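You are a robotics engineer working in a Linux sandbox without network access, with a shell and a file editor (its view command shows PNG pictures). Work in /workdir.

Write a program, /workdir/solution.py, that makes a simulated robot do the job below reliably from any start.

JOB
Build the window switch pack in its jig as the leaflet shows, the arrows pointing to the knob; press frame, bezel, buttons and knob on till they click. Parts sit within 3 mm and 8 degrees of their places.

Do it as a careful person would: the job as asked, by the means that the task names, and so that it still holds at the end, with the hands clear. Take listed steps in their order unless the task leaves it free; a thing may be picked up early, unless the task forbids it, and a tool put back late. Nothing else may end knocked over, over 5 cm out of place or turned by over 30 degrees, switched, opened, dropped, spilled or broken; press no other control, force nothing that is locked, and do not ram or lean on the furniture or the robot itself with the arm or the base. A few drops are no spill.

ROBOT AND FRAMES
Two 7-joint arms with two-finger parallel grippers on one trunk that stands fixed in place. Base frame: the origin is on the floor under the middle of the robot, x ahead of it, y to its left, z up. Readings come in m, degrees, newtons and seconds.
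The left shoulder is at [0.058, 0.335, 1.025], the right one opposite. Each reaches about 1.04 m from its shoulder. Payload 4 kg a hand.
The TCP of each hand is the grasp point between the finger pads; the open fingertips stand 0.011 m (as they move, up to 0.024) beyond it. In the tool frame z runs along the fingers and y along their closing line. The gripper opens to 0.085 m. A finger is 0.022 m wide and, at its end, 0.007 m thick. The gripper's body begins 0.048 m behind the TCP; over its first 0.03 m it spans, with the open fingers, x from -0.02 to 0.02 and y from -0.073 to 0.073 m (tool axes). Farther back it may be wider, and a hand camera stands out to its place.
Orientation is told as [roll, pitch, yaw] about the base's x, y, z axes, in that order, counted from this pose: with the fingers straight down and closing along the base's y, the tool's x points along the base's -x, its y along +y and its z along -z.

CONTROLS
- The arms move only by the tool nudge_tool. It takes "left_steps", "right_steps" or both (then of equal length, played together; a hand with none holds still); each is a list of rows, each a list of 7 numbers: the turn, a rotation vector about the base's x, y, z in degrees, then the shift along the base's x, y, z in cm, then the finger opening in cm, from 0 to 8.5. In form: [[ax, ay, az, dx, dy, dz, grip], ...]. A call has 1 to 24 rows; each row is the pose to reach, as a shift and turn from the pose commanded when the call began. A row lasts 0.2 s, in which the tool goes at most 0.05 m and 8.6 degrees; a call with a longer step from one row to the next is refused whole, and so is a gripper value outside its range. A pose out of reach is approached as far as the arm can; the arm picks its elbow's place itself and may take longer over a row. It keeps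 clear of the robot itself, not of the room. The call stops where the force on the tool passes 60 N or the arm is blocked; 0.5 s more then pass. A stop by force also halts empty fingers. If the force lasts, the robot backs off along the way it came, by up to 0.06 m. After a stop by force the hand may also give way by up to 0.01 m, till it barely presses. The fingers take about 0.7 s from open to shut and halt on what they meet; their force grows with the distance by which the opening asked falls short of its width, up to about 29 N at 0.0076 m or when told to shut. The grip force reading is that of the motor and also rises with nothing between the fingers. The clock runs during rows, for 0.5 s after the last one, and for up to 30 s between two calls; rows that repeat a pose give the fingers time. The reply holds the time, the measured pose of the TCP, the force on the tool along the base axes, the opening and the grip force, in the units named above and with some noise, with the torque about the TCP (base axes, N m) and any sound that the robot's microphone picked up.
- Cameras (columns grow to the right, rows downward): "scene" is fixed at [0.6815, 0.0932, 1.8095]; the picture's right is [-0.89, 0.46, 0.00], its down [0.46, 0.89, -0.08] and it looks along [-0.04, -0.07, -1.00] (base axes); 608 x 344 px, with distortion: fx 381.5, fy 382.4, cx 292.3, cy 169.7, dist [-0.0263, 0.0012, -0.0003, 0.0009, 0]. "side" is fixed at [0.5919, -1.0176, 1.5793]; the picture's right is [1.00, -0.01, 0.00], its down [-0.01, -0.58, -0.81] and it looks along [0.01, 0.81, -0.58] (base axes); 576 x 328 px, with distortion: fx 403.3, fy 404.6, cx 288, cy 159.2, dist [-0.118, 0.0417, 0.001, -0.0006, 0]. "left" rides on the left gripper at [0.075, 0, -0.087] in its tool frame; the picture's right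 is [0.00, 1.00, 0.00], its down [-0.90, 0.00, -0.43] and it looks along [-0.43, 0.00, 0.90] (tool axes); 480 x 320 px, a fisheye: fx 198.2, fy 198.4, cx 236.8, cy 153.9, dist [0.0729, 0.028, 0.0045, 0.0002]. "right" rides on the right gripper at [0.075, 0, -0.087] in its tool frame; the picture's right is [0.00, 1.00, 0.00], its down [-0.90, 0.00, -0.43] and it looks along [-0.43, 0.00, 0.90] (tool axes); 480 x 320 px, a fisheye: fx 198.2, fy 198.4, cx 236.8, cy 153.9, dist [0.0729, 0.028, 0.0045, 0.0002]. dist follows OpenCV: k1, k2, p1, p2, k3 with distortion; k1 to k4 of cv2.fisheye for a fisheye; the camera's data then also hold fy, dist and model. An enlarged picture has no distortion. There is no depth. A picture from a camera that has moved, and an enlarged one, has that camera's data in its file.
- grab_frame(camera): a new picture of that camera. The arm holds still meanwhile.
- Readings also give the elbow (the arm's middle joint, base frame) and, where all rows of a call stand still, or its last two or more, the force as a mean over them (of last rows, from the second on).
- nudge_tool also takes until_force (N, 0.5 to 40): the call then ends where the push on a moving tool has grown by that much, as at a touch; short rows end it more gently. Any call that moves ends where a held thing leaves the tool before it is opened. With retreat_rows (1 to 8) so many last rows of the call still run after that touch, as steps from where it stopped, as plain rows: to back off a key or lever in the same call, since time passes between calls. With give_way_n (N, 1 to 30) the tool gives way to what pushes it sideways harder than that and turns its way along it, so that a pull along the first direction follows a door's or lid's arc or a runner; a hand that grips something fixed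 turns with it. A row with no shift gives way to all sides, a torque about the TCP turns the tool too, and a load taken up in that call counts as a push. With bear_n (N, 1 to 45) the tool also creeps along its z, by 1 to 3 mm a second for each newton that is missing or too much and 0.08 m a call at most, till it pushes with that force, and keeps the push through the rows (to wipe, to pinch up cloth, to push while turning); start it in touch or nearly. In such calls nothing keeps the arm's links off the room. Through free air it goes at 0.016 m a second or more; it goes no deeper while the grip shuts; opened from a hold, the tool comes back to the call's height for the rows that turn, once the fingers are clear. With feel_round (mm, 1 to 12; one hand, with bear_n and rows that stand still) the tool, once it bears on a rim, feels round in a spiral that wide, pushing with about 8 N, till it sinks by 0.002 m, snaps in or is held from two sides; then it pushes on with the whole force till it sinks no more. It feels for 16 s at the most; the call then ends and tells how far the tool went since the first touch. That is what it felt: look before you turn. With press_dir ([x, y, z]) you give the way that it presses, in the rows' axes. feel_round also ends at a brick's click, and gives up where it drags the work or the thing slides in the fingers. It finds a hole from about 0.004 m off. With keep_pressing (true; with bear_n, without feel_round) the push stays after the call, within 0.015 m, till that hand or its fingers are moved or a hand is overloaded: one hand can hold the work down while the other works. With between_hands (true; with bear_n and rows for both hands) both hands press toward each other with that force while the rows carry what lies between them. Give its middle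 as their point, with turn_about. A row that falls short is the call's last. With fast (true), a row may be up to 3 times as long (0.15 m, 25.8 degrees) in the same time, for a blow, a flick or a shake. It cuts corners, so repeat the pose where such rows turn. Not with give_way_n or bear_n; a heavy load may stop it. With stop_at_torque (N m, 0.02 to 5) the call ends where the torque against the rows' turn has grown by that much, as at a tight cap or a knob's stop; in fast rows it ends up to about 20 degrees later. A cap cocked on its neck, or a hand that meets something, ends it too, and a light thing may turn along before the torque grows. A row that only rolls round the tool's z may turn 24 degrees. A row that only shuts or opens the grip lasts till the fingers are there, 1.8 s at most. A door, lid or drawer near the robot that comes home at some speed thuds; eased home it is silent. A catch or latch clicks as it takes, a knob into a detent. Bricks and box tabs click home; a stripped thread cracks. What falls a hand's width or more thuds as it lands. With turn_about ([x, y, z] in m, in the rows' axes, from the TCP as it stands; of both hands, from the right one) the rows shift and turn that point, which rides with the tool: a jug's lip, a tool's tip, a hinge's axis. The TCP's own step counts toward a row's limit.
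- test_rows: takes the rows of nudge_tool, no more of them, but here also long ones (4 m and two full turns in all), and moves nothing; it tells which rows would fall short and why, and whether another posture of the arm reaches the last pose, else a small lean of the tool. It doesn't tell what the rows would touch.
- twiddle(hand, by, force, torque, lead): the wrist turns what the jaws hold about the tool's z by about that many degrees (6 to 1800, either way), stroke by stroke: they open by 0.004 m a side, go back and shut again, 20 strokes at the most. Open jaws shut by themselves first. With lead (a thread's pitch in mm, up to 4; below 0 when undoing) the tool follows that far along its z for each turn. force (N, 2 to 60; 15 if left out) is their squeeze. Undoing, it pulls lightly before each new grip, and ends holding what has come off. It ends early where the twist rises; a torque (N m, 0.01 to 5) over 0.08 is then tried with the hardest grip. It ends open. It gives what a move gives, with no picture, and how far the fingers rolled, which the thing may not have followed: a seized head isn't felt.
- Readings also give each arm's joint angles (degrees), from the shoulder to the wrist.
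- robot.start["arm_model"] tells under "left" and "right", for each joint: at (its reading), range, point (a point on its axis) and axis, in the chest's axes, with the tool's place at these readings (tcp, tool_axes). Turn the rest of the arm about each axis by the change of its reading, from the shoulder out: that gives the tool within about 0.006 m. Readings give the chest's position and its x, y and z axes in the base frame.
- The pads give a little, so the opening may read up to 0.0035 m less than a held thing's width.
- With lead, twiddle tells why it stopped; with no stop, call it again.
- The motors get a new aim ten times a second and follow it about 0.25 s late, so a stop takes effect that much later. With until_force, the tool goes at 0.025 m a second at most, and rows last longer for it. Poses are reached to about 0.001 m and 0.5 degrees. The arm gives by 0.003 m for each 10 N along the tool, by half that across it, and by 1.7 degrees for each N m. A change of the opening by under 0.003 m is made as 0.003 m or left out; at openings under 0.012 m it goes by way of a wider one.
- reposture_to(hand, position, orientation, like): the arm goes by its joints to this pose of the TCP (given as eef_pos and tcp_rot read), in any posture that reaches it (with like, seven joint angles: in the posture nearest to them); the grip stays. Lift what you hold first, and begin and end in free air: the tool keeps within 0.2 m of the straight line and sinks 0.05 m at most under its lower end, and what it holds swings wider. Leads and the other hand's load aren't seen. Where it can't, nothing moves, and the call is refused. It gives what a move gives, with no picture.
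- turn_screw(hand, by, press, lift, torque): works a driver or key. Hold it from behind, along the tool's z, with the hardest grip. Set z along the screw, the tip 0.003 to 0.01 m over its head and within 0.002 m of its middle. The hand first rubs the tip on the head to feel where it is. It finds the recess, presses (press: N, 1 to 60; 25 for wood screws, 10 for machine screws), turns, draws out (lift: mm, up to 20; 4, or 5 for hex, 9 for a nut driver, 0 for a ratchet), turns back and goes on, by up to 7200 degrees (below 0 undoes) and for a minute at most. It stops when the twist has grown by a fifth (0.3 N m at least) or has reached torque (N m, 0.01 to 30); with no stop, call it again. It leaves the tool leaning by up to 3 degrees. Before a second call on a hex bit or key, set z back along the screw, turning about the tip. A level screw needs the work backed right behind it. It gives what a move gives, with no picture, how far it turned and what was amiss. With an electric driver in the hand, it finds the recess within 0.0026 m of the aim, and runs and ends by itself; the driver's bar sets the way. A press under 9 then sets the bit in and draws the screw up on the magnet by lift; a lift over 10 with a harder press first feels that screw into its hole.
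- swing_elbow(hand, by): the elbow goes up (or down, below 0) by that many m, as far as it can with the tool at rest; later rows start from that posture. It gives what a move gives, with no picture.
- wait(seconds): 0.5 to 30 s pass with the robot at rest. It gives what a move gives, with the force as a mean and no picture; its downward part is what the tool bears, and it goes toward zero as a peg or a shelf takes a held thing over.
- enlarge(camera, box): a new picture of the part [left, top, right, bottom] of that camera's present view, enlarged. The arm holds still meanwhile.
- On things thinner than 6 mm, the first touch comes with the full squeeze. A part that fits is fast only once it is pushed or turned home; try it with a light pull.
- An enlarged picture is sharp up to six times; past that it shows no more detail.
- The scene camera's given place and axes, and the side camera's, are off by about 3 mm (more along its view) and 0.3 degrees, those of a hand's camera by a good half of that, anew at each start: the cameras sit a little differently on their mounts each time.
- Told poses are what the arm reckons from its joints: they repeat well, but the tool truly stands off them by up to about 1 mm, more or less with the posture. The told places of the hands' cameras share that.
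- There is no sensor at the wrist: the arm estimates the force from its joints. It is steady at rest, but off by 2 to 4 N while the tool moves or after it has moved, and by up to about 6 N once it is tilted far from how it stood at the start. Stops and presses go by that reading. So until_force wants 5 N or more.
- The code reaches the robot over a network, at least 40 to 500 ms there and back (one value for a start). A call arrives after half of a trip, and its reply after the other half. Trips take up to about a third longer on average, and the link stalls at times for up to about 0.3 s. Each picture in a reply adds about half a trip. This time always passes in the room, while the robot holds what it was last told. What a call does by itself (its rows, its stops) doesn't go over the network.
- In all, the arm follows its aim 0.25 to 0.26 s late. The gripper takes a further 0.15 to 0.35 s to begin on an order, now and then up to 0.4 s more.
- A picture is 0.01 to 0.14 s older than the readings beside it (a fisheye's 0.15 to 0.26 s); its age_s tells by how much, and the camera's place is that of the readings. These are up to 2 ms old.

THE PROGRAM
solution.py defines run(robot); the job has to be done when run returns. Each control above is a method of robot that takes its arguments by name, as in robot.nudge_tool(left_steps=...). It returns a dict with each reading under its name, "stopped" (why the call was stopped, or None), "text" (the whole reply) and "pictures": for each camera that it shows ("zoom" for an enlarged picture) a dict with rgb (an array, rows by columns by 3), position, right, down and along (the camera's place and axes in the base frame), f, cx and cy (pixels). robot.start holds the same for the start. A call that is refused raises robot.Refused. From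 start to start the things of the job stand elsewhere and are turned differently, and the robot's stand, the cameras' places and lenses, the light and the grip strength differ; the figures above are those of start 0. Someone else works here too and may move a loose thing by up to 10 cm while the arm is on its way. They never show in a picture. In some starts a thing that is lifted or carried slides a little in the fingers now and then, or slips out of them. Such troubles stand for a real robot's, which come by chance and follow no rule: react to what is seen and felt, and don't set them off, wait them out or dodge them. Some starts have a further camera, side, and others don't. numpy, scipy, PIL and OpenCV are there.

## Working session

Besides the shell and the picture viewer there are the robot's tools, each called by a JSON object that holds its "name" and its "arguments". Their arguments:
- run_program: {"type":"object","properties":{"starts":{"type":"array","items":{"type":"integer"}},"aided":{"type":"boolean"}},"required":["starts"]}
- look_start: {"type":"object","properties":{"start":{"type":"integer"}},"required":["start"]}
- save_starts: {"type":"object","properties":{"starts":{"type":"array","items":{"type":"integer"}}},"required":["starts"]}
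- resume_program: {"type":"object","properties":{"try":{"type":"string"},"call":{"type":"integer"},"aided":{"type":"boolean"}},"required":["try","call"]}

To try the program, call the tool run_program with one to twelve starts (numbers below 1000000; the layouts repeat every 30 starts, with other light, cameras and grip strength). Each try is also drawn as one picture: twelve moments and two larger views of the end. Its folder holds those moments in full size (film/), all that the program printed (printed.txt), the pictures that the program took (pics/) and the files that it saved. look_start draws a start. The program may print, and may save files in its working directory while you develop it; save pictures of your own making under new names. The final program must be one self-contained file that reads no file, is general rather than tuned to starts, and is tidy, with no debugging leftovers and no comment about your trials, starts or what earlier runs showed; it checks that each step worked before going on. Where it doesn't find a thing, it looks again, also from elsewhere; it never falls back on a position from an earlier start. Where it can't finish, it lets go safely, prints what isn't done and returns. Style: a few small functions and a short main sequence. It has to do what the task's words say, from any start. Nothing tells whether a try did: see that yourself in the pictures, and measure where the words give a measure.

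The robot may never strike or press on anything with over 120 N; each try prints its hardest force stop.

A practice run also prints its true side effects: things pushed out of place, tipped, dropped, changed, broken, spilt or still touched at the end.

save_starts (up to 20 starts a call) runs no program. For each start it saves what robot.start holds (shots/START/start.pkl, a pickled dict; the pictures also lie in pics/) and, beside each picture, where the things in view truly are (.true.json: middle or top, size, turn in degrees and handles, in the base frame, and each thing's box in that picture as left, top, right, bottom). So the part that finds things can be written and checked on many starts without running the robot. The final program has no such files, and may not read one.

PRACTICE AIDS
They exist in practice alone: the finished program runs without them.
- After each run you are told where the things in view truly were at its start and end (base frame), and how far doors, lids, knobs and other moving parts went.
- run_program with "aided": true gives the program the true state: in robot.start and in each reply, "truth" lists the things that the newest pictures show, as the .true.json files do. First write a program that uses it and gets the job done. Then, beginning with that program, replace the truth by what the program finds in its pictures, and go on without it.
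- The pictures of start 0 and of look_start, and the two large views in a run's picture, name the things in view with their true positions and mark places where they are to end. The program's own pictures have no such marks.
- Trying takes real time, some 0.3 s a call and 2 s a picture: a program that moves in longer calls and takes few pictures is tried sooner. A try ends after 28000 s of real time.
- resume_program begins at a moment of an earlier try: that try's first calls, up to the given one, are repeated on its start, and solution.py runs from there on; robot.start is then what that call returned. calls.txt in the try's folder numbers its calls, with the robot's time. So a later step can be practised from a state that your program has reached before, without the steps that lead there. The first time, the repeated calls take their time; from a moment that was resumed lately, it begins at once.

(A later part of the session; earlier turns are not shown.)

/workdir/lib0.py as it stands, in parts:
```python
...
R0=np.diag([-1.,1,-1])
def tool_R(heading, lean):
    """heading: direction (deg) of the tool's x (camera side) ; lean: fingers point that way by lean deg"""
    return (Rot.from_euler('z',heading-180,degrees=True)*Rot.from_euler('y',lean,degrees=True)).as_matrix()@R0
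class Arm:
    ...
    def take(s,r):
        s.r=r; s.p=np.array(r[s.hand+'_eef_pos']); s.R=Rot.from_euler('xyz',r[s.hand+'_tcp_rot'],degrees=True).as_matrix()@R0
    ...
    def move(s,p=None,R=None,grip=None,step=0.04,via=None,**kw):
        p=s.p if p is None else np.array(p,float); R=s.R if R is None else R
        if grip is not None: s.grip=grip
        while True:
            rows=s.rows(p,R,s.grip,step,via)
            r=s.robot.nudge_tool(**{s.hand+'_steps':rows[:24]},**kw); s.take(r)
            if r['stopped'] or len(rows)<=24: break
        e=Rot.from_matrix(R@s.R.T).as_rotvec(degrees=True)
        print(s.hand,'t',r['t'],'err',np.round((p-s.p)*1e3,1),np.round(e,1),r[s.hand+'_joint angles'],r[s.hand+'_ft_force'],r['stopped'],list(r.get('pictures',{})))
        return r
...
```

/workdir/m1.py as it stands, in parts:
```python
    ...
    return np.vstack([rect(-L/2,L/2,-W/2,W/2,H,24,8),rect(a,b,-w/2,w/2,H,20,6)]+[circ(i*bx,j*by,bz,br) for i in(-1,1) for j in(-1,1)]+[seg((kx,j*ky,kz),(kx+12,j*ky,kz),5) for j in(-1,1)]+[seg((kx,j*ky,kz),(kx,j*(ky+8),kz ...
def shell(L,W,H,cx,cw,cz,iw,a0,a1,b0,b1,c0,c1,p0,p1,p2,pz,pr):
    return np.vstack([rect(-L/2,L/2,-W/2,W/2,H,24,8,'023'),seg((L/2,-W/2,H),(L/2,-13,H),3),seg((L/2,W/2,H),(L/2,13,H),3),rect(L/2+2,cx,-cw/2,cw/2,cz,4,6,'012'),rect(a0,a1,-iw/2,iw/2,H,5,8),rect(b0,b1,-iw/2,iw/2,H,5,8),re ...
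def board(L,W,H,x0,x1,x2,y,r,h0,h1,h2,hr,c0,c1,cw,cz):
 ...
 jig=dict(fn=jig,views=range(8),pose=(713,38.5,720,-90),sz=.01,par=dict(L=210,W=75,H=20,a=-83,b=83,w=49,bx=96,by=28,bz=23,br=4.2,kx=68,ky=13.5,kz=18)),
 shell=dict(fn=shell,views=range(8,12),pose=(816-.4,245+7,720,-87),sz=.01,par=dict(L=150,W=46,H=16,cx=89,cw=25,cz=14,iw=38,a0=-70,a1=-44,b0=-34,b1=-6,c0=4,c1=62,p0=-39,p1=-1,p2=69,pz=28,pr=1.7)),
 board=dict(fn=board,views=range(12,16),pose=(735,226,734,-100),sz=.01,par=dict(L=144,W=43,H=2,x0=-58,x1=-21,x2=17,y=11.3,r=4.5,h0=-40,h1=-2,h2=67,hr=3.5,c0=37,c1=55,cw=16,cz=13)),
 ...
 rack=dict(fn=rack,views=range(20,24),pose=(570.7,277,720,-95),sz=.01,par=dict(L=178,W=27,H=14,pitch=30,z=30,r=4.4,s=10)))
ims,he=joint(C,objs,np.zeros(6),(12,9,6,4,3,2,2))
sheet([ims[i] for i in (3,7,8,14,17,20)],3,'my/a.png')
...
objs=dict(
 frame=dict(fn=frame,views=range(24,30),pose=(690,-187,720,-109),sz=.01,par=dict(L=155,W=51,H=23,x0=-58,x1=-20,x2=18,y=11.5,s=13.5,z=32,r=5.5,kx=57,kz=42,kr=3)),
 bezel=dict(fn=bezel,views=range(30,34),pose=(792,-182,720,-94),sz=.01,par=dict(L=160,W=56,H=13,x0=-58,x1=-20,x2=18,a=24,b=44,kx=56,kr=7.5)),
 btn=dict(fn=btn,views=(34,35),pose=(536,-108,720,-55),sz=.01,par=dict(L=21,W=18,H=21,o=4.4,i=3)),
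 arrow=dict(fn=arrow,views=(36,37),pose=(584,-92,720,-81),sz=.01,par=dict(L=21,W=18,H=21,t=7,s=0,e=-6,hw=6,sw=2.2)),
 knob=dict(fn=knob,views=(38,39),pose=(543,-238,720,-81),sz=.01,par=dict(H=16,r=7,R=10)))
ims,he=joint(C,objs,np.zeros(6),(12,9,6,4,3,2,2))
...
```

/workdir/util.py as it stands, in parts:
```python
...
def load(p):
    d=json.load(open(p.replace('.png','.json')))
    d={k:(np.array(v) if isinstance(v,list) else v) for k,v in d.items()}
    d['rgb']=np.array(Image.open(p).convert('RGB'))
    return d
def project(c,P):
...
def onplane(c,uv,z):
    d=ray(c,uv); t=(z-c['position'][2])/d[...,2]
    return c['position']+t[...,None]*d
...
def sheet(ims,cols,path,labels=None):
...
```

View /workdir/my/c.png

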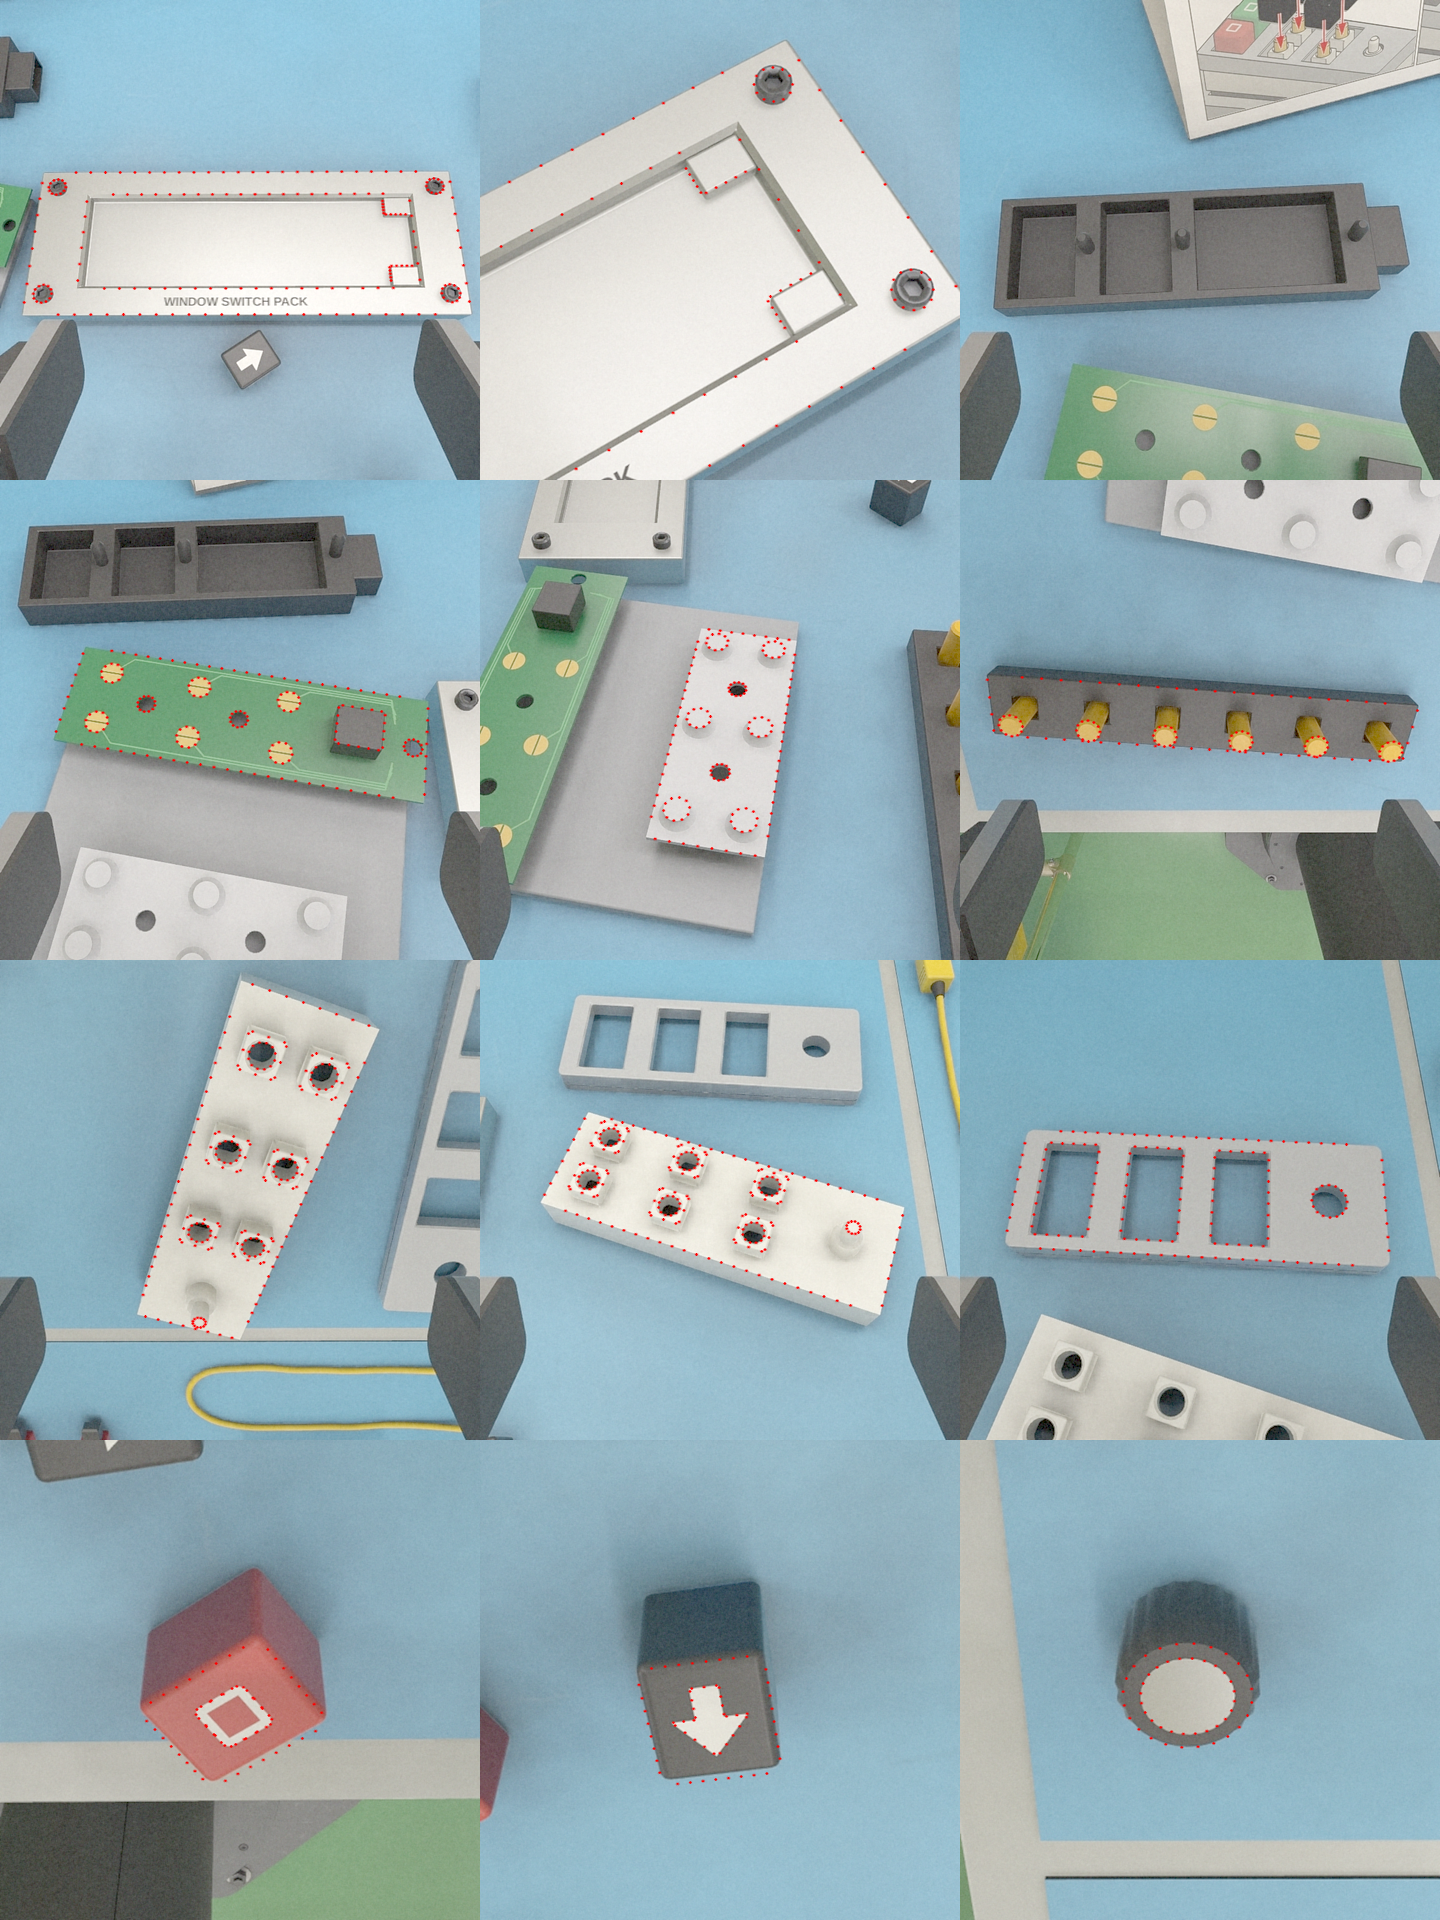

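```bash
cd /workdir; sed -i 's/c0,c1,p0,p1,p2,pz,pr/c0,c1,q0,q1,q2,pz,pr/; s/for p in(p0,p1,p2)/for p in(q0,q1,q2)/; s/p0=-39,p1=-1,p2=69/q0=-40,q1=-2,q2=67/; s/a0=-70,a1=-44,b0=-34,b1=-6,c0=4,c1=62/a0=-71,a1=-45,b0=-35,b1=-7,c0=3,c1=62/; s/L=21,W=18,H=21,o=4.4,i=3/L=20,W=17,H=21,o=(4.3,.3),i=(2.9,.1)/; s/L=21,W=18,H=21,t=7/L=20,W=17,H=21,t=7/' m1.py
sed -i 's/^ims,he=joint(C,objs,np.zeros(6),(12,9,6,4,3,2,2))\nsheet(\[ims\[i\] for i in (1/XX/' m1.py
python3 - <<'E'
s=open('m1.py').read()
i=s.rindex('ims,he=joint')
s=s[:i]+s[i:].replace('np.zeros(6),(12,9,6,4,3,2,2)','np.array([0.85,1.07,1.66,-.1,-.06,.04]),(3,2,2,1.5)')
s=s.replace('(690,-187,720,-109)','(689.35,-187.79,720,-108.62)').replace('(792,-182,720,-94)','(791.25,-182.33,720,-93.54)').replace('(536,-108,720,-55)','(536,-108.55,720,-54.8)').replace('(584,-92,720,-81)','(583.5,-93.06,720,-81.15)').replace('(543,-238,720,-81)','(542,-238.7,720,-81)').replace('r=5.5,kx=57','r=5.6,kx=56').replace('t=7,s=0,e=-6,hw=6,sw=2.2','t=6.4,s=-.8,e=-6.5,hw=5.7,sw=2.1')
open('m1.py','w').write(s)
E
python3 m1.py; python3 - <<'E'
from util import *
C=[load(f) for f in sorted(glob.glob('runs/006_start0/pics/*zoom.png'))]
a=np.array(Image.open('my/a.png'))[:480,960:]
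z=lambda i,x,y,h:cv2.resize(C[i]['rgb'][y-h:y+h,x-h:x+h],(480,480),interpolation=cv2.INTER_CUBIC)
sheet([a,z(29,240,230,60),z(29,365,280,50),z(31,260,260,90),z(7,260,190,90),z(26,190,380,80)],3,'my/c.png')
E
```

```text
median res 0.15859807559777078 he [-2.33 -1.59  1.36  0.12 -0.03  0.06] view dev rms [0.17 0.09 0.14 0.01 0.03 0.02]
jig [715.54  39.99 720.   -90.09] L=212.63 W=75.17 H=16.80 a=-81.83 b=84.12 w=49.72 bx=97.06 by=28.01 bz=19.18 br=4.37 kx=70.33 ky=13.69 kz=16.24
shell [815.84 252.06 720.   -87.24] L=149.97 W=46.18 H=16.55 cx=88.96 cw=26.12 cz=14.54 iw=39.42 a0=-74.98 a1=-43.83 b0=-34.20 b1=-5.76 c0=3.72 c1=58.40 q0=-39.03 q1=-3.85 q2=65.22 pz=28.81 pr=1.35
board [ 735.08  226.21  734.   -100.07] L=144.24 W=43.13 H=2.52 x0=-57.57 x1=-20.50 x2=16.51 y=11.23 r=4.45 h0=-40.05 h1=-2.05 h2=67.02 hr=3.55 c0=35.41 c1=53.02 cw=15.97 cz=13.32
keypad [ 656.57  241.24  734.   -100.04] L=96.14 W=40.15 H=2.83 x0=-38.01 x1=-0.01 x2=38.01 y=11.50 r=4.39 z=7.08 h0=-18.96 h1=19.01 hr=3.38
rack [571.03 277.23 720.   -94.62] L=178.92 W=27.71 H=13.10 pitch=30.00 z=29.91 r=4.54 s=10.00
median res 0.12432835338092696 he [ 0.86  1.07  1.96 -0.1  -0.06  0.06] view dev rms [0.06 0.07 0.13 0.02 0.01 0.01]
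frame [ 689.36 -187.8   720.   -108.64] L=155.05 W=51.01 H=22.60 x0=-58.01 x1=-20.00 x2=18.04 y=11.49 s=13.57 z=32.23 r=5.84 kx=56.01 kz=41.52 kr=2.76
bezel [ 791.26 -182.32  720.    -93.57] L=159.59 W=55.75 H=12.05 x0=-57.81 x1=-19.94 x2=17.90 a=23.90 b=43.42 kx=56.02 kr=7.55
btn [ 536.01 -108.55  720.    -54.82] L=19.65 W=16.55 H=21.20 o=4.28 i=2.79
arrow [583.53 -93.18 720.   -81.14] L=19.70 W=18.22 H=20.95 t=6.25 s=-0.90 e=-6.54 hw=5.68 sw=2.11
knob [ 542.   -238.71  720.    -81.  ] H=16.03 r=7.01 R=9.61
```

View /workdir/my/c.png

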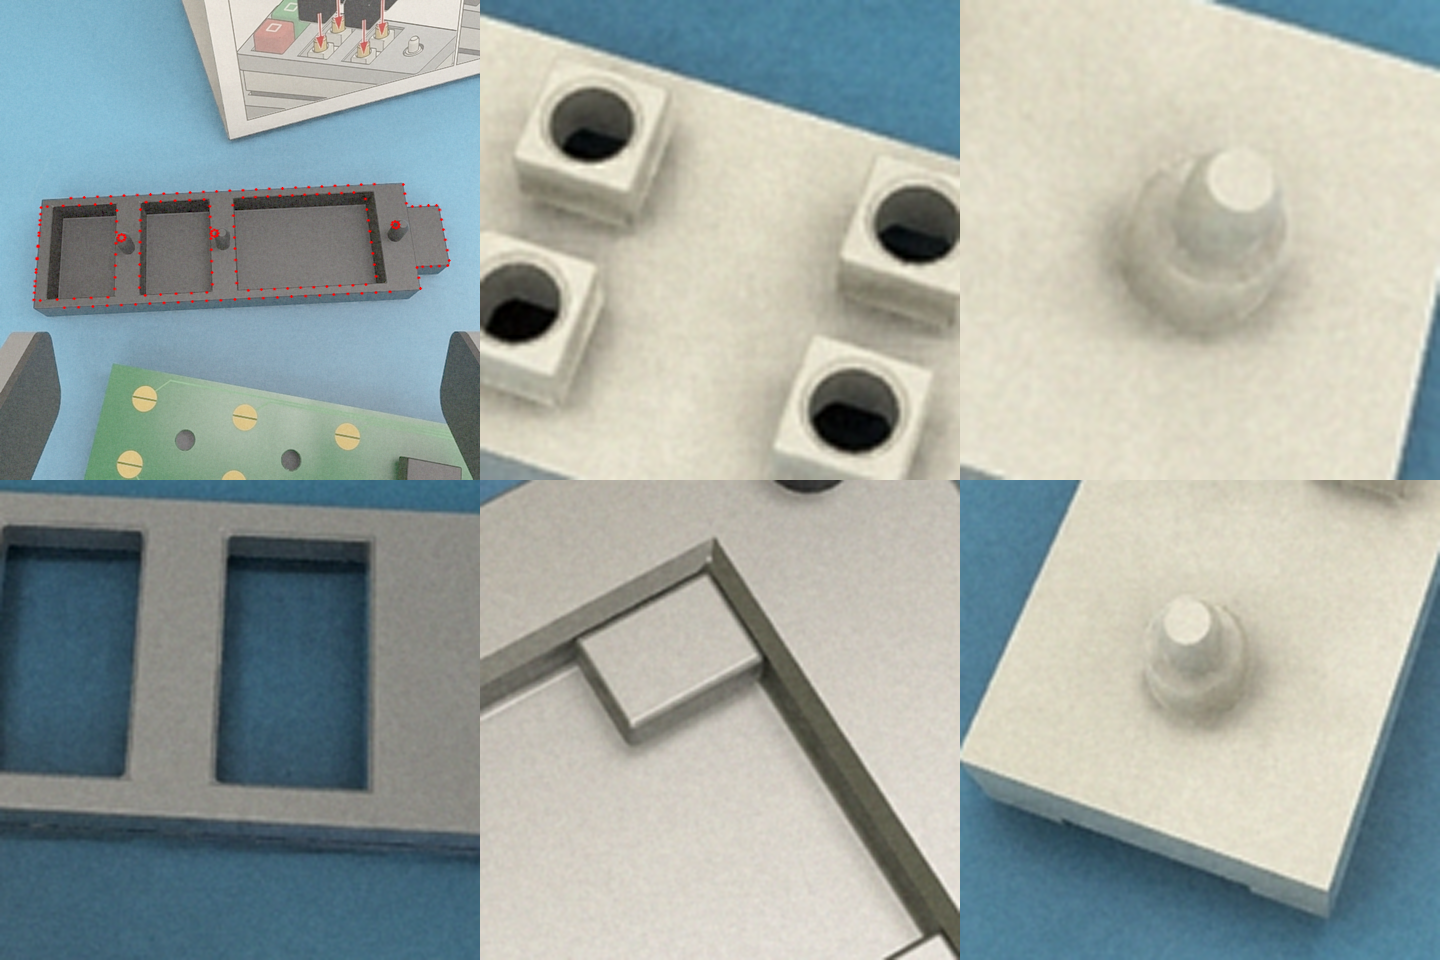

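```bash
cd /workdir
python3 - <<'E'
from util import *
fs=sorted(glob.glob('runs/005_start0/pics/*zoom.png')); a,b=load(fs[-2]),load(fs[-1])
u,v=np.meshgrid(np.arange(480.),np.arange(480.)); P=onplane(b,np.stack([u,v],-1),.73); uv=project(a,P).astype(np.float32)
w=cv2.remap(a['rgb'],uv[...,0],uv[...,1],cv2.INTER_CUBIC)
g=lambda m:cv2.GaussianBlur(cv2.cvtColor(m,cv2.COLOR_RGB2GRAY).astype(np.float32),(0,0),1.5)
print(cv2.findTransformECC(g(b['rgb']),g(w),np.eye(2,3,dtype=np.float32),cv2.MOTION_TRANSLATION), b['f']/a['f'])
fs=sorted(glob.glob('runs/004_start0/pics/*zoom.png')); b=load(fs[5]); a=load('runs/003_start0/pics/001_zoom.png')
u,v=np.meshgrid(np.arange(608.),np.arange(b['rgb'].shape[0])); P=onplane(b,np.stack([u,v],-1),.73); uv=project(a,P).astype(np.float32)
w=cv2.remap(a['rgb'],uv[...,0],uv[...,1],cv2.INTER_CUBIC)
print(cv2.findTransformECC(g(b['rgb']),g(w),np.eye(2,3,dtype=np.float32),cv2.MOTION_TRANSLATION), b['f']/a['f'])
s=load('start0/pics/000_side.png'); s['model']=None
print(onplane(s,np.array([[290,108.],[330,108]]),0))
E
cat lib0.py > solution.py; cat >> solution.py <<'E'
import builtins
LOG=open('log.txt','w')
def print(*a): builtins.print(*a,file=LOG,flush=True)
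def run(robot):
    L=Arm(robot,'left'); Rr=Arm(robot,'right')
    for A,s in ((L,1),(Rr,-1)):
        R=tool_R(0,25)
        r=robot.reposture_to(hand=A.hand,position=[0.45,0.45*s,0.98],orientation=[float(v) for v in Rot.from_matrix(R@R0).as_euler('xyz',degrees=True)],like=[0,30,0,110,0,20,0]); A.take(r)
        print(r['text'])
    robot.grab_frame(camera='scene')
    L.move([0.6,0.15,0.85],tool_R(0,0))
    L.move([0.52,0.15,0.80],tool_R(0,0))
    for g in (8.5,6,4.5,2.2,0.9,0):
        r=L.move(grip=g); r=robot.wait(seconds=.5); print(g,r['left_gripper_width'],r['left_grasp_force'])
        robot.enlarge(camera='left',box=[117,130,357,320])
    robot.enlarge(camera='side',box=[230,120,330,180])
    for g,lean in ((0,0),(4.5,0),(0,25)):
        L.move([0.515,0.15,0.77],tool_R(0,lean),grip=g)
        r=L.move([0.515,0.15,0.725],until_force=6)
        print(r['text'])
        r=robot.wait(seconds=.5); print(r['left_eef_pos'],r['left_ft_force'])
        robot.enlarge(camera='side',box=[225,135,305,180])
        L.move([0.515,0.15,0.78])
    # small corrections
    for d in (3,.5,.5,-.5,-.3,.3,1,-1):
        p=L.p+[0,d/1e3,0]; L.move(p)
    for d in (.3,.3,-.3,-.2):
        L.move(R=Rot.from_euler('z',d,degrees=True).as_matrix()@L.R)
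E
```

```text
(0.9977856059303574, array([[ 1.       ,  0.       , -2.1824584],
       [ 0.       ,  1.       , -2.1732953]], dtype=float32)) 2.516121908127208
(0.997095969005268, array([[ 1.       ,  0.       , -0.5876019],
       [ 0.       ,  1.       , -0.7659982]], dtype=float32)) 2.7221825962910127
[[0.64625938 1.92436432 0.        ]
 [0.97482014 1.92012546 0.        ]]
```

{"name": "run_program", "arguments": {"starts": [0]}}

```text
start 0: the program ran to its end; ended at 54 s after 51 calls; force stops 0; side effects: none; picture: runs/007_start0/film.png
truly, at the start (base frame, m): black base shell middle [0.816, 0.245, 0.734], turned -87.0 degrees; green circuit board middle [0.735, 0.226, 0.74], turned -100.0 degrees; grey keypad middle [0.656, 0.241, 0.737], turned -100.0 degrees; yellow pusher middle [0.577, 0.352, 0.736], turned -95.0 degrees; yellow pusher middle [0.574, 0.322, 0.736], turned -95.0 degrees; yellow pusher middle [0.572, 0.292, 0.736], turned -95.0 degrees; yellow pusher middle [0.569, 0.262, 0.736], turned -95.0 degrees; yellow pusher middle [0.567, 0.232, 0.736], turned -95.0 degrees; yellow pusher middle [0.565, 0.202, 0.736], turned -95.0 degrees; white guide frame middle [0.69, -0.187, 0.741], turned -109.0 degrees; silver bezel middle [0.792, -0.182, 0.726], turned -94.0 degrees; red lock button middle [0.536, -0.108, 0.73], turned -55.0 degrees; green unlock button middle [0.529, -0.181, 0.73], turned -93.0 degrees; black window button middle [0.657, 0.038, 0.73], turned -57.0 degrees; black window button middle [0.568, 0.092, 0.73], turned -48.0 degrees; black window button middle [0.591, -0.021, 0.73], turned -115.0 degrees
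truly, at the end (base frame, m): black base shell middle [0.816, 0.245, 0.734], turned -87.0 degrees; green circuit board middle [0.735, 0.226, 0.74], turned -100.0 degrees; grey keypad middle [0.656, 0.241, 0.737], turned -100.0 degrees; yellow pusher middle [0.574, 0.322, 0.736], turned -95.0 degrees; yellow pusher middle [0.572, 0.292, 0.736], turned -95.0 degrees; yellow pusher middle [0.569, 0.262, 0.736], turned -95.0 degrees; yellow pusher middle [0.567, 0.232, 0.736], turned -95.0 degrees; yellow pusher middle [0.565, 0.202, 0.736], turned -95.0 degrees; white guide frame middle [0.69, -0.187, 0.741], turned -109.0 degrees; silver bezel middle [0.792, -0.182, 0.726], turned -94.0 degrees; red lock button middle [0.536, -0.108, 0.73], turned -55.0 degrees; green unlock button middle [0.529, -0.181, 0.73], turned -93.0 degrees; black window button middle [0.657, 0.038, 0.73], turned -57.0 degrees; black window button middle [0.568, 0.092, 0.73], turned -48.0 degrees; black window button middle [0.591, -0.021, 0.73], turned -115.0 degrees; black window button middle [0.584, -0.092, 0.73], turned -81.0 degrees
```

```bash
cd /workdir; d=$(ls -d runs/* | tail -1); ls $d; grep -v -e chest -e torque -e '^right_[efgt]' $d/log.txt | cut -c1-260; python3 - <<'E'
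from util import *
d=sorted(glob.glob('runs/*'))[-1]
fs=sorted(glob.glob(d+'/pics/*zoom.png'))
sheet([load(fs[i])['rgb'] for i in (0,2,3,5,7,9)]+[load(sorted(glob.glob(d+'/pics/*scene.png'))[-1])['rgb'],load(fs[8])['rgb']],4,'my/a.png')
E
```

```text
calls.txt
film
film.png
log.txt
pics
printed.txt
solution.py
t: 6.1
left_eef_pos: [0.4502, 0.45, 0.9805]
left_tcp_rot: [0.1, 25.2, -180.0]
left_ft_force: [-0.9, -0.6, 0.2]
left_gripper_width: 0.0852
left_grasp_force: 0.1
left_joint angles: [-40.9, 4.8, -16.8, 121.2, -16.7, 32.2, 36.9]
left_elbow: [0.0822, 0.3561, 1.4439]
right_joint angles: [-6.3, 19.1, -43.8, 85.1, 13.2, 81.2, 142.1]
t: 12.1
left_eef_pos: [0.4502, 0.4498, 0.9804]
left_tcp_rot: [0.1, 25.1, 180.0]
left_ft_force: [-1.0, -0.6, 1.5]
left_gripper_width: 0.0852
left_grasp_force: 0.1
left_joint angles: [-40.9, 4.8, -16.8, 121.2, -16.7, 32.2, 36.9]
left_elbow: [0.0822, 0.3561, 1.4439]
right_joint angles: [-32.8, 4.4, -8.3, 121.6, -17.9, 32.2, 38.2]
left t 14.7 err [0.2 0.2 0.4] [-0.3 -0.3  0. ] [18.0, 45.6, -0.8, 75.1, 0.9, 59.7, -18.9] [-0.9, 1.6, 0.8] None []
left t 15.8 err [ 0.5 -0.3 -0.6] [0.2 0.4 0. ] [20.6, 41.3, -1.0, 95.9, 0.9, 42.3, -21.9] [-1.4, 0.6, 0.5] None []
left t 16.6 err [-0.3  0.   0.1] [-0.  -0.2 -0. ] [20.5, 41.4, -1.0, 95.7, 0.8, 42.5, -21.8] [-0.9, 0.4, -0.1] None []
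8.5 0.0852 0.1
left t 18.9 err [0.1 0.  0. ] [0. 0. 0.] [20.5, 41.4, -1.0, 95.7, 0.8, 42.5, -21.8] [-0.9, 0.6, -0.1] None []
6 0.0603 0.0
left t 21.2 err [0. 0. 0.] [ 0.  -0.   0.1] [20.5, 41.4, -1.0, 95.7, 0.8, 42.5, -21.8] [-1.0, 0.4, -0.2] None []
4.5 0.0453 0.1
left t 23.5 err [0. 0. 0.] [0. 0. 0.] [20.5, 41.4, -1.0, 95.7, 0.8, 42.5, -21.8] [-1.1, 0.5, -0.1] None []
2.2 0.0225 0.0
left t 25.8 err [0. 0. 0.] [-0.   0.  -0.1] [20.5, 41.4, -1.0, 95.7, 0.8, 42.5, -21.8] [-0.8, 0.3, -0.1] None []
0.9 0.0087 0.1
left t 28.1 err [0.  0.1 0. ] [ 0.  -0.   0.1] [20.5, 41.4, -1.0, 95.7, 0.8, 42.5, -21.8] [-0.8, 0.4, -0.1] None []
0 0.0 22.9
left t 30.1 err [-0.7  0.3 -0.1] [ 0.  -0.1  0. ] [20.9, 44.5, -0.8, 97.0, 0.9, 38.7, -22.1] [-0.6, 1.3, 0.5] None []
left t 32.1 err [  0.8  -0.6 -19.3] [0. 0. 0.] [20.9, 47.2, -0.7, 97.8, 0.9, 35.2, -22.0] [-1.0, 3.2, 2.3] stopped in row 2 (left hand): the force on the tool changed by as much as was asked; the commanded pose now lies on the row's line, as far along as the t
t: 32.1
left_eef_pos: [0.5142, 0.1506, 0.7443]
left_tcp_rot: [0.0, -0.1, 180.0]
left_ft_force: [-1.0, 3.2, 2.3]
left_gripper_width: 0.0
left_grasp_force: 23.6
left_joint angles: [20.9, 47.2, -0.7, 97.8, 0.9, 35.2, -22.0]
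left_elbow: [0.3501, 0.225, 1.311]
right_joint angles: [-32.8, 4.4, -8.3, 121.5, -17.8, 32.3, 38.2]
left joints allow a turn about the tool's z of: [250.0, -200.0]
stopped in row 2 (left hand): the force on the tool changed by as much as was asked; the commanded pose now lies on the row's line, as far along as the tool got
[0.5145, 0.1504, 0.7443] [-0.7, 2.0, 1.2]
left t 34.0 err [-0.6  0.1 -0.4] [0.1 0.1 0.1] [20.8, 43.3, -0.8, 96.8, 0.8, 39.9, -22.0] [-0.7, 1.5, -1.7] None []
left t 35.3 err [0.4 0.7 0.3] [-0.  -0.1  0.1] [21.0, 44.4, -0.8, 97.2, 0.8, 38.5, -22.1] [0.0, 1.9, 0.7] None []
left t 37.4 err [ -0.4  -0.2 -17.1] [-0.   0.  -0.1] [20.9, 47.5, -0.7, 97.5, 0.7, 35.1, -21.9] [-3.4, 1.3, 1.9] stopped in row 2 (left hand): the force on the tool changed by as much as was asked; the commanded pose now lies on the row's line, as far along as
t: 37.4
left_eef_pos: [0.5154, 0.1502, 0.7421]
left_tcp_rot: [0.0, -0.1, 180.0]
left_ft_force: [-3.4, 1.3, 1.9]
left_gripper_width: 0.0447
left_grasp_force: 0.0
left_joint angles: [20.9, 47.5, -0.7, 97.5, 0.7, 35.1, -21.9]
left_elbow: [0.3518, 0.224, 1.309]
right_joint angles: [-32.8, 4.4, -8.3, 121.5, -17.8, 32.3, 38.2]
left joints allow a turn about the tool's z of: [250.0, -200.0]
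stopped in row 2 (left hand): the force on the tool changed by as much as was asked; the commanded pose now lies on the row's line, as far along as the tool got
[0.5155, 0.15, 0.7421] [-3.0, 0.9, 0.9]
left t 39.3 err [-0.2 -0.3  0.1] [ 0.1  0.1 -0. ] [20.9, 43.3, -0.8, 97.0, 0.7, 39.7, -21.9] [-0.8, 1.9, 1.8] None []
left t 40.7 err [ 0.4  0.3 -0.6] [ 0.1 -0.2 -0.1] [42.6, 40.6, 19.2, 121.8, 5.1, -2.6, -35.4] [0.5, -0.3, -0.5] None []
left t 42.6 err [  0.4  -0.3 -21.8] [-0.2  0.1 -0.1] [42.4, 44.3, 18.9, 122.0, 4.3, -6.3, -35.6] [-1.4, -0.9, 3.6] stopped in row 2 (left hand): the force on the tool changed by as much as was asked; the commanded pose now lies on the row's line, as far along 
t: 42.6
left_eef_pos: [0.5146, 0.1503, 0.7468]
left_tcp_rot: [-0.1, 24.9, -179.9]
left_ft_force: [-1.4, -0.9, 3.6]
left_gripper_width: 0.0
left_grasp_force: 23.4
left_joint angles: [42.4, 44.3, 18.9, 122.0, 4.3, -6.3, -35.6]
left_elbow: [0.2819, 0.1352, 1.324]
right_joint angles: [-32.8, 4.4, -8.3, 121.5, -17.8, 32.3, 38.2]
left joints allow a turn about the tool's z of: [300.0, -230.0]
stopped in row 2 (left hand): the force on the tool changed by as much as was asked; the commanded pose now lies on the row's line, as far along as the tool got
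[0.515, 0.15, 0.7468] [-0.8, -1.3, 2.1]
left t 44.6 err [0.1 0.5 0.3] [0.1 0.  0. ] [43.0, 39.3, 19.7, 121.6, 4.7, -1.1, -34.8] [-0.2, -0.9, 1.5] None []
left t 45.5 err [-0.2 -0.1 -0.1] [-0.1 -0.  -0. ] [42.6, 39.2, 19.5, 121.9, 4.9, -1.4, -34.6] [-0.6, 0.1, 1.7] None []
left t 46.2 err [-0.4  0.7  0. ] [0. 0. 0.] [42.6, 39.2, 19.5, 121.8, 4.8, -1.3, -34.6] [-1.0, 0.1, 1.6] None []
left t 47.0 err [-0.1 -0.1  0. ] [0. 0. 0.] [42.4, 39.2, 19.4, 121.8, 4.9, -1.3, -34.5] [-0.3, -0.9, 1.3] None []
left t 47.7 err [ 0.  -0.5 -0.1] [0. 0. 0.] [42.4, 39.2, 19.4, 121.8, 4.9, -1.3, -34.5] [-0.4, -0.9, 1.5] None []
left t 48.5 err [ 0.5  0.1 -0.1] [0. 0. 0.] [42.6, 39.2, 19.5, 121.8, 4.8, -1.3, -34.6] [-0.6, -0.8, 2.9] None []
left t 49.2 err [0.  0.4 0.1] [0. 0. 0.] [42.6, 39.2, 19.5, 121.8, 4.8, -1.3, -34.5] [-0.5, -0.8, 2.9] None []
left t 50.0 err [ 0.1 -0.8  0.3] [0. 0. 0.] [42.3, 39.1, 19.4, 122.0, 4.9, -1.5, -34.4] [-0.1, 0.1, 1.3] None []
left t 50.8 err [-0.3  0.6 -0.2] [0. 0. 0.] [42.5, 39.2, 19.5, 121.8, 4.9, -1.3, -34.5] [-1.9, 1.6, 1.0] None []
left t 51.5 err [0. 0. 0.] [-0.  -0.  -0.2] [42.9, 39.3, 19.8, 121.7, 4.5, -1.1, -34.8] [-0.5, 1.5, 1.9] None []
left t 52.3 err [0.1 0.  0.1] [ 0.  -0.   0.3] [42.9, 39.3, 19.8, 121.7, 4.5, -1.1, -34.8] [-0.5, 1.3, 2.0] None []
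left t 53.0 err [-0.1  0.  -0.1] [ 0.  -0.  -0.3] [42.9, 39.3, 19.8, 121.7, 4.5, -1.1, -34.8] [-0.6, 1.5, 2.0] None []
left t 53.8 err [0.1 0.  0. ] [ 0.  -0.  -0.2] [42.9, 39.3, 19.8, 121.7, 4.5, -1.1, -34.8] [-0.6, 1.6, 1.9] None []
```

View /workdir/my/a.png

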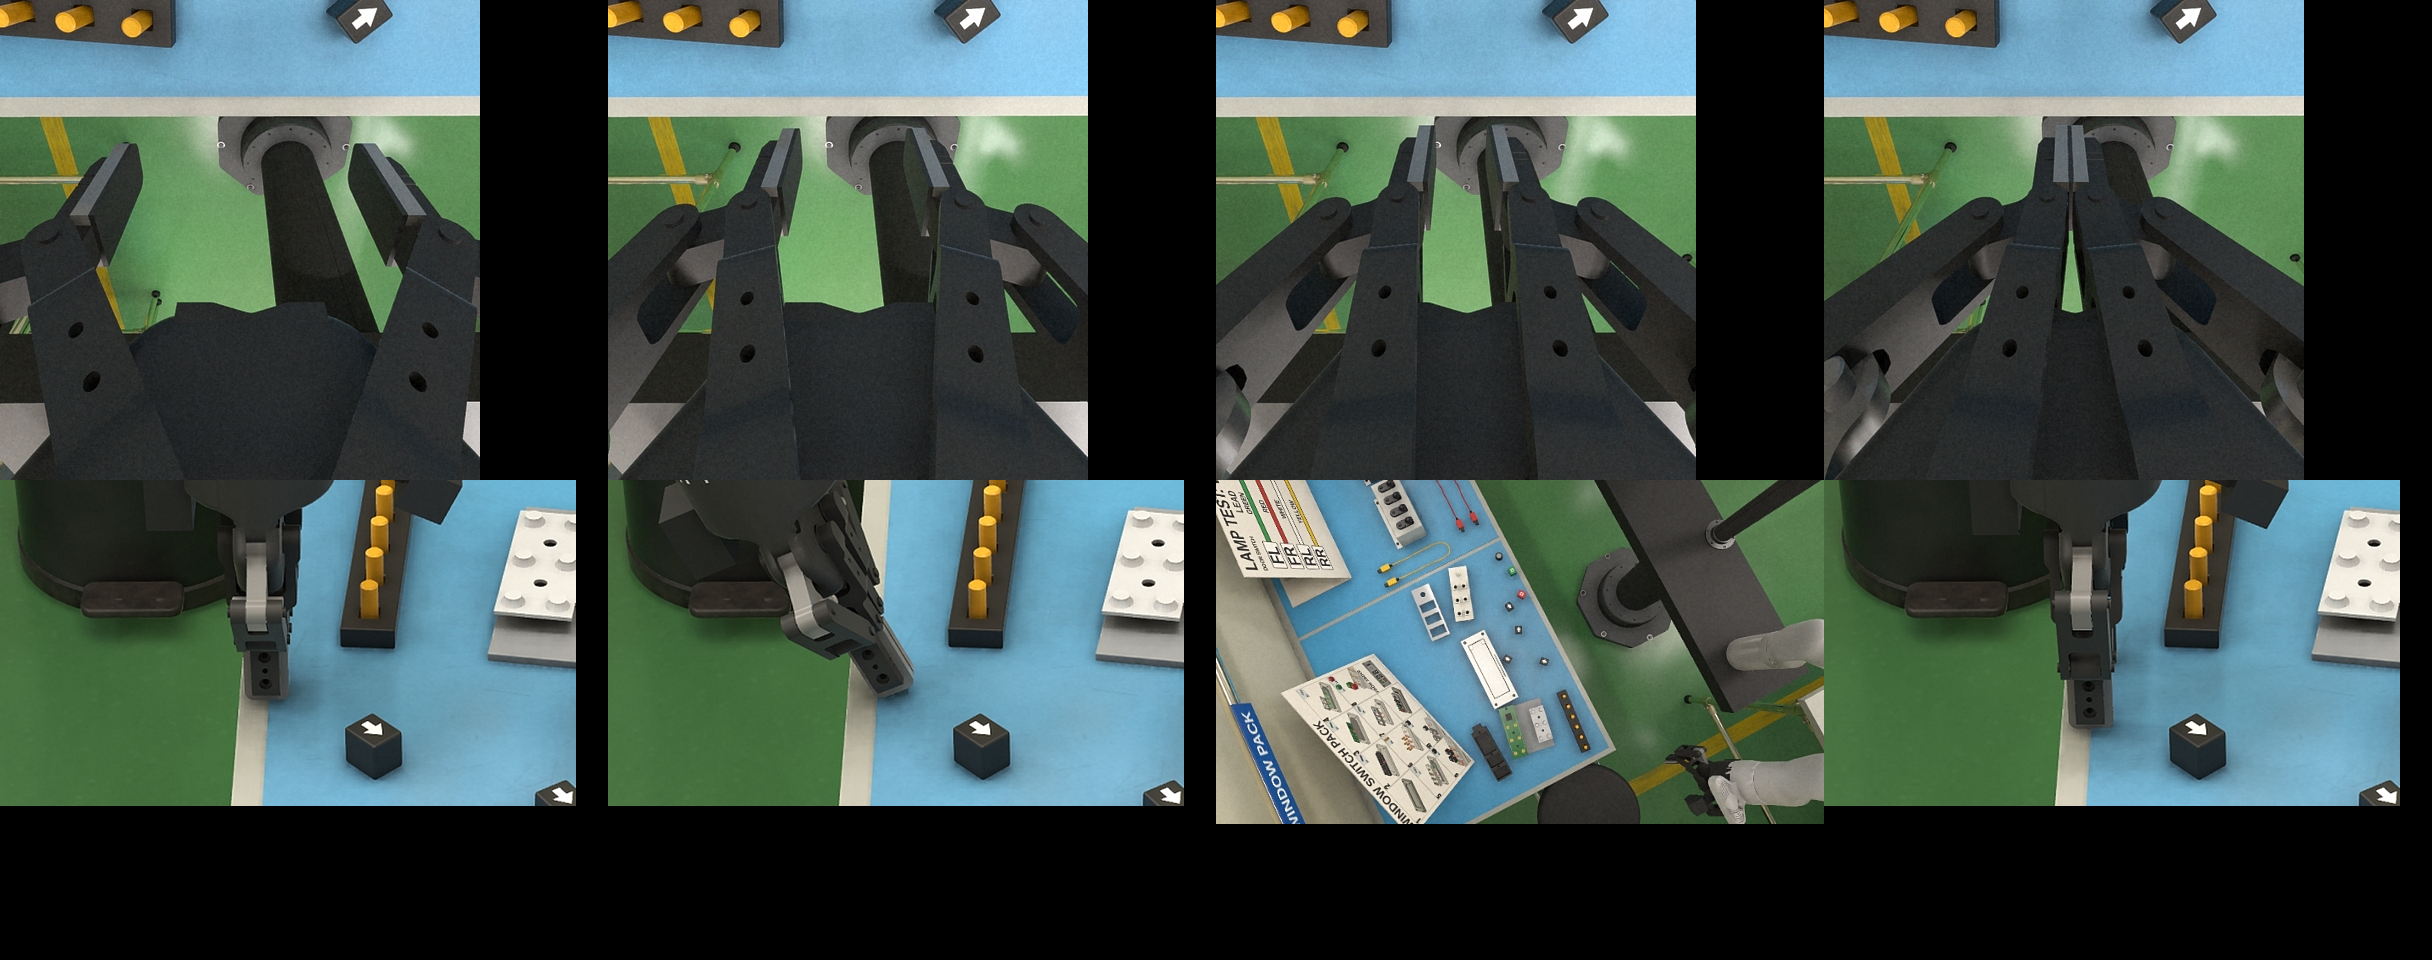

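```bash
cd /workdir
cat lib0.py > solution.py; sed -n '/^def project/,/^def ray/p' util.py | head -n -1 >> solution.py; cat >> solution.py <<'E'
def run(robot):
    L=Arm(robot,'left'); Rr=Arm(robot,'right')
    for A,s in ((L,1),(Rr,-1)):
        R=tool_R(0,25)
        r=robot.reposture_to(hand=A.hand,position=[0.45,0.45*s,0.98],orientation=[float(v) for v in Rot.from_matrix(R@R0).as_euler('xyz',degrees=True)],like=[0,30,0,110,0,20,0]); A.take(r)
    c=robot.grab_frame(camera='scene')['pictures']['scene']
    g=np.stack(np.meshgrid(np.arange(.48,.96,.01),np.arange(-.34,.43,.01),[.72]),-1).reshape(-1,3)
    uv=project(c,g); lo=uv.min(0); h,w=c['rgb'].shape[:2]
    size=np.array([w,h])/4.
    for k in np.unique((uv-lo)//(size-6),axis=0):
        a=lo+k*(size-6)-3; a=np.clip(a,0,[w,h]-size)
        robot.enlarge(camera='scene',box=[int(v) for v in (*a,*(a+size))])
    robot.enlarge(camera='scene',box=[int(v) for v in np.clip(np.r_[project(c,[1.0,-.08,.78])-[60,34],project(c,[1.0,-.08,.78])+[60,34]],0,[w,h,w,h])])
E
```

```text
(no output)
```

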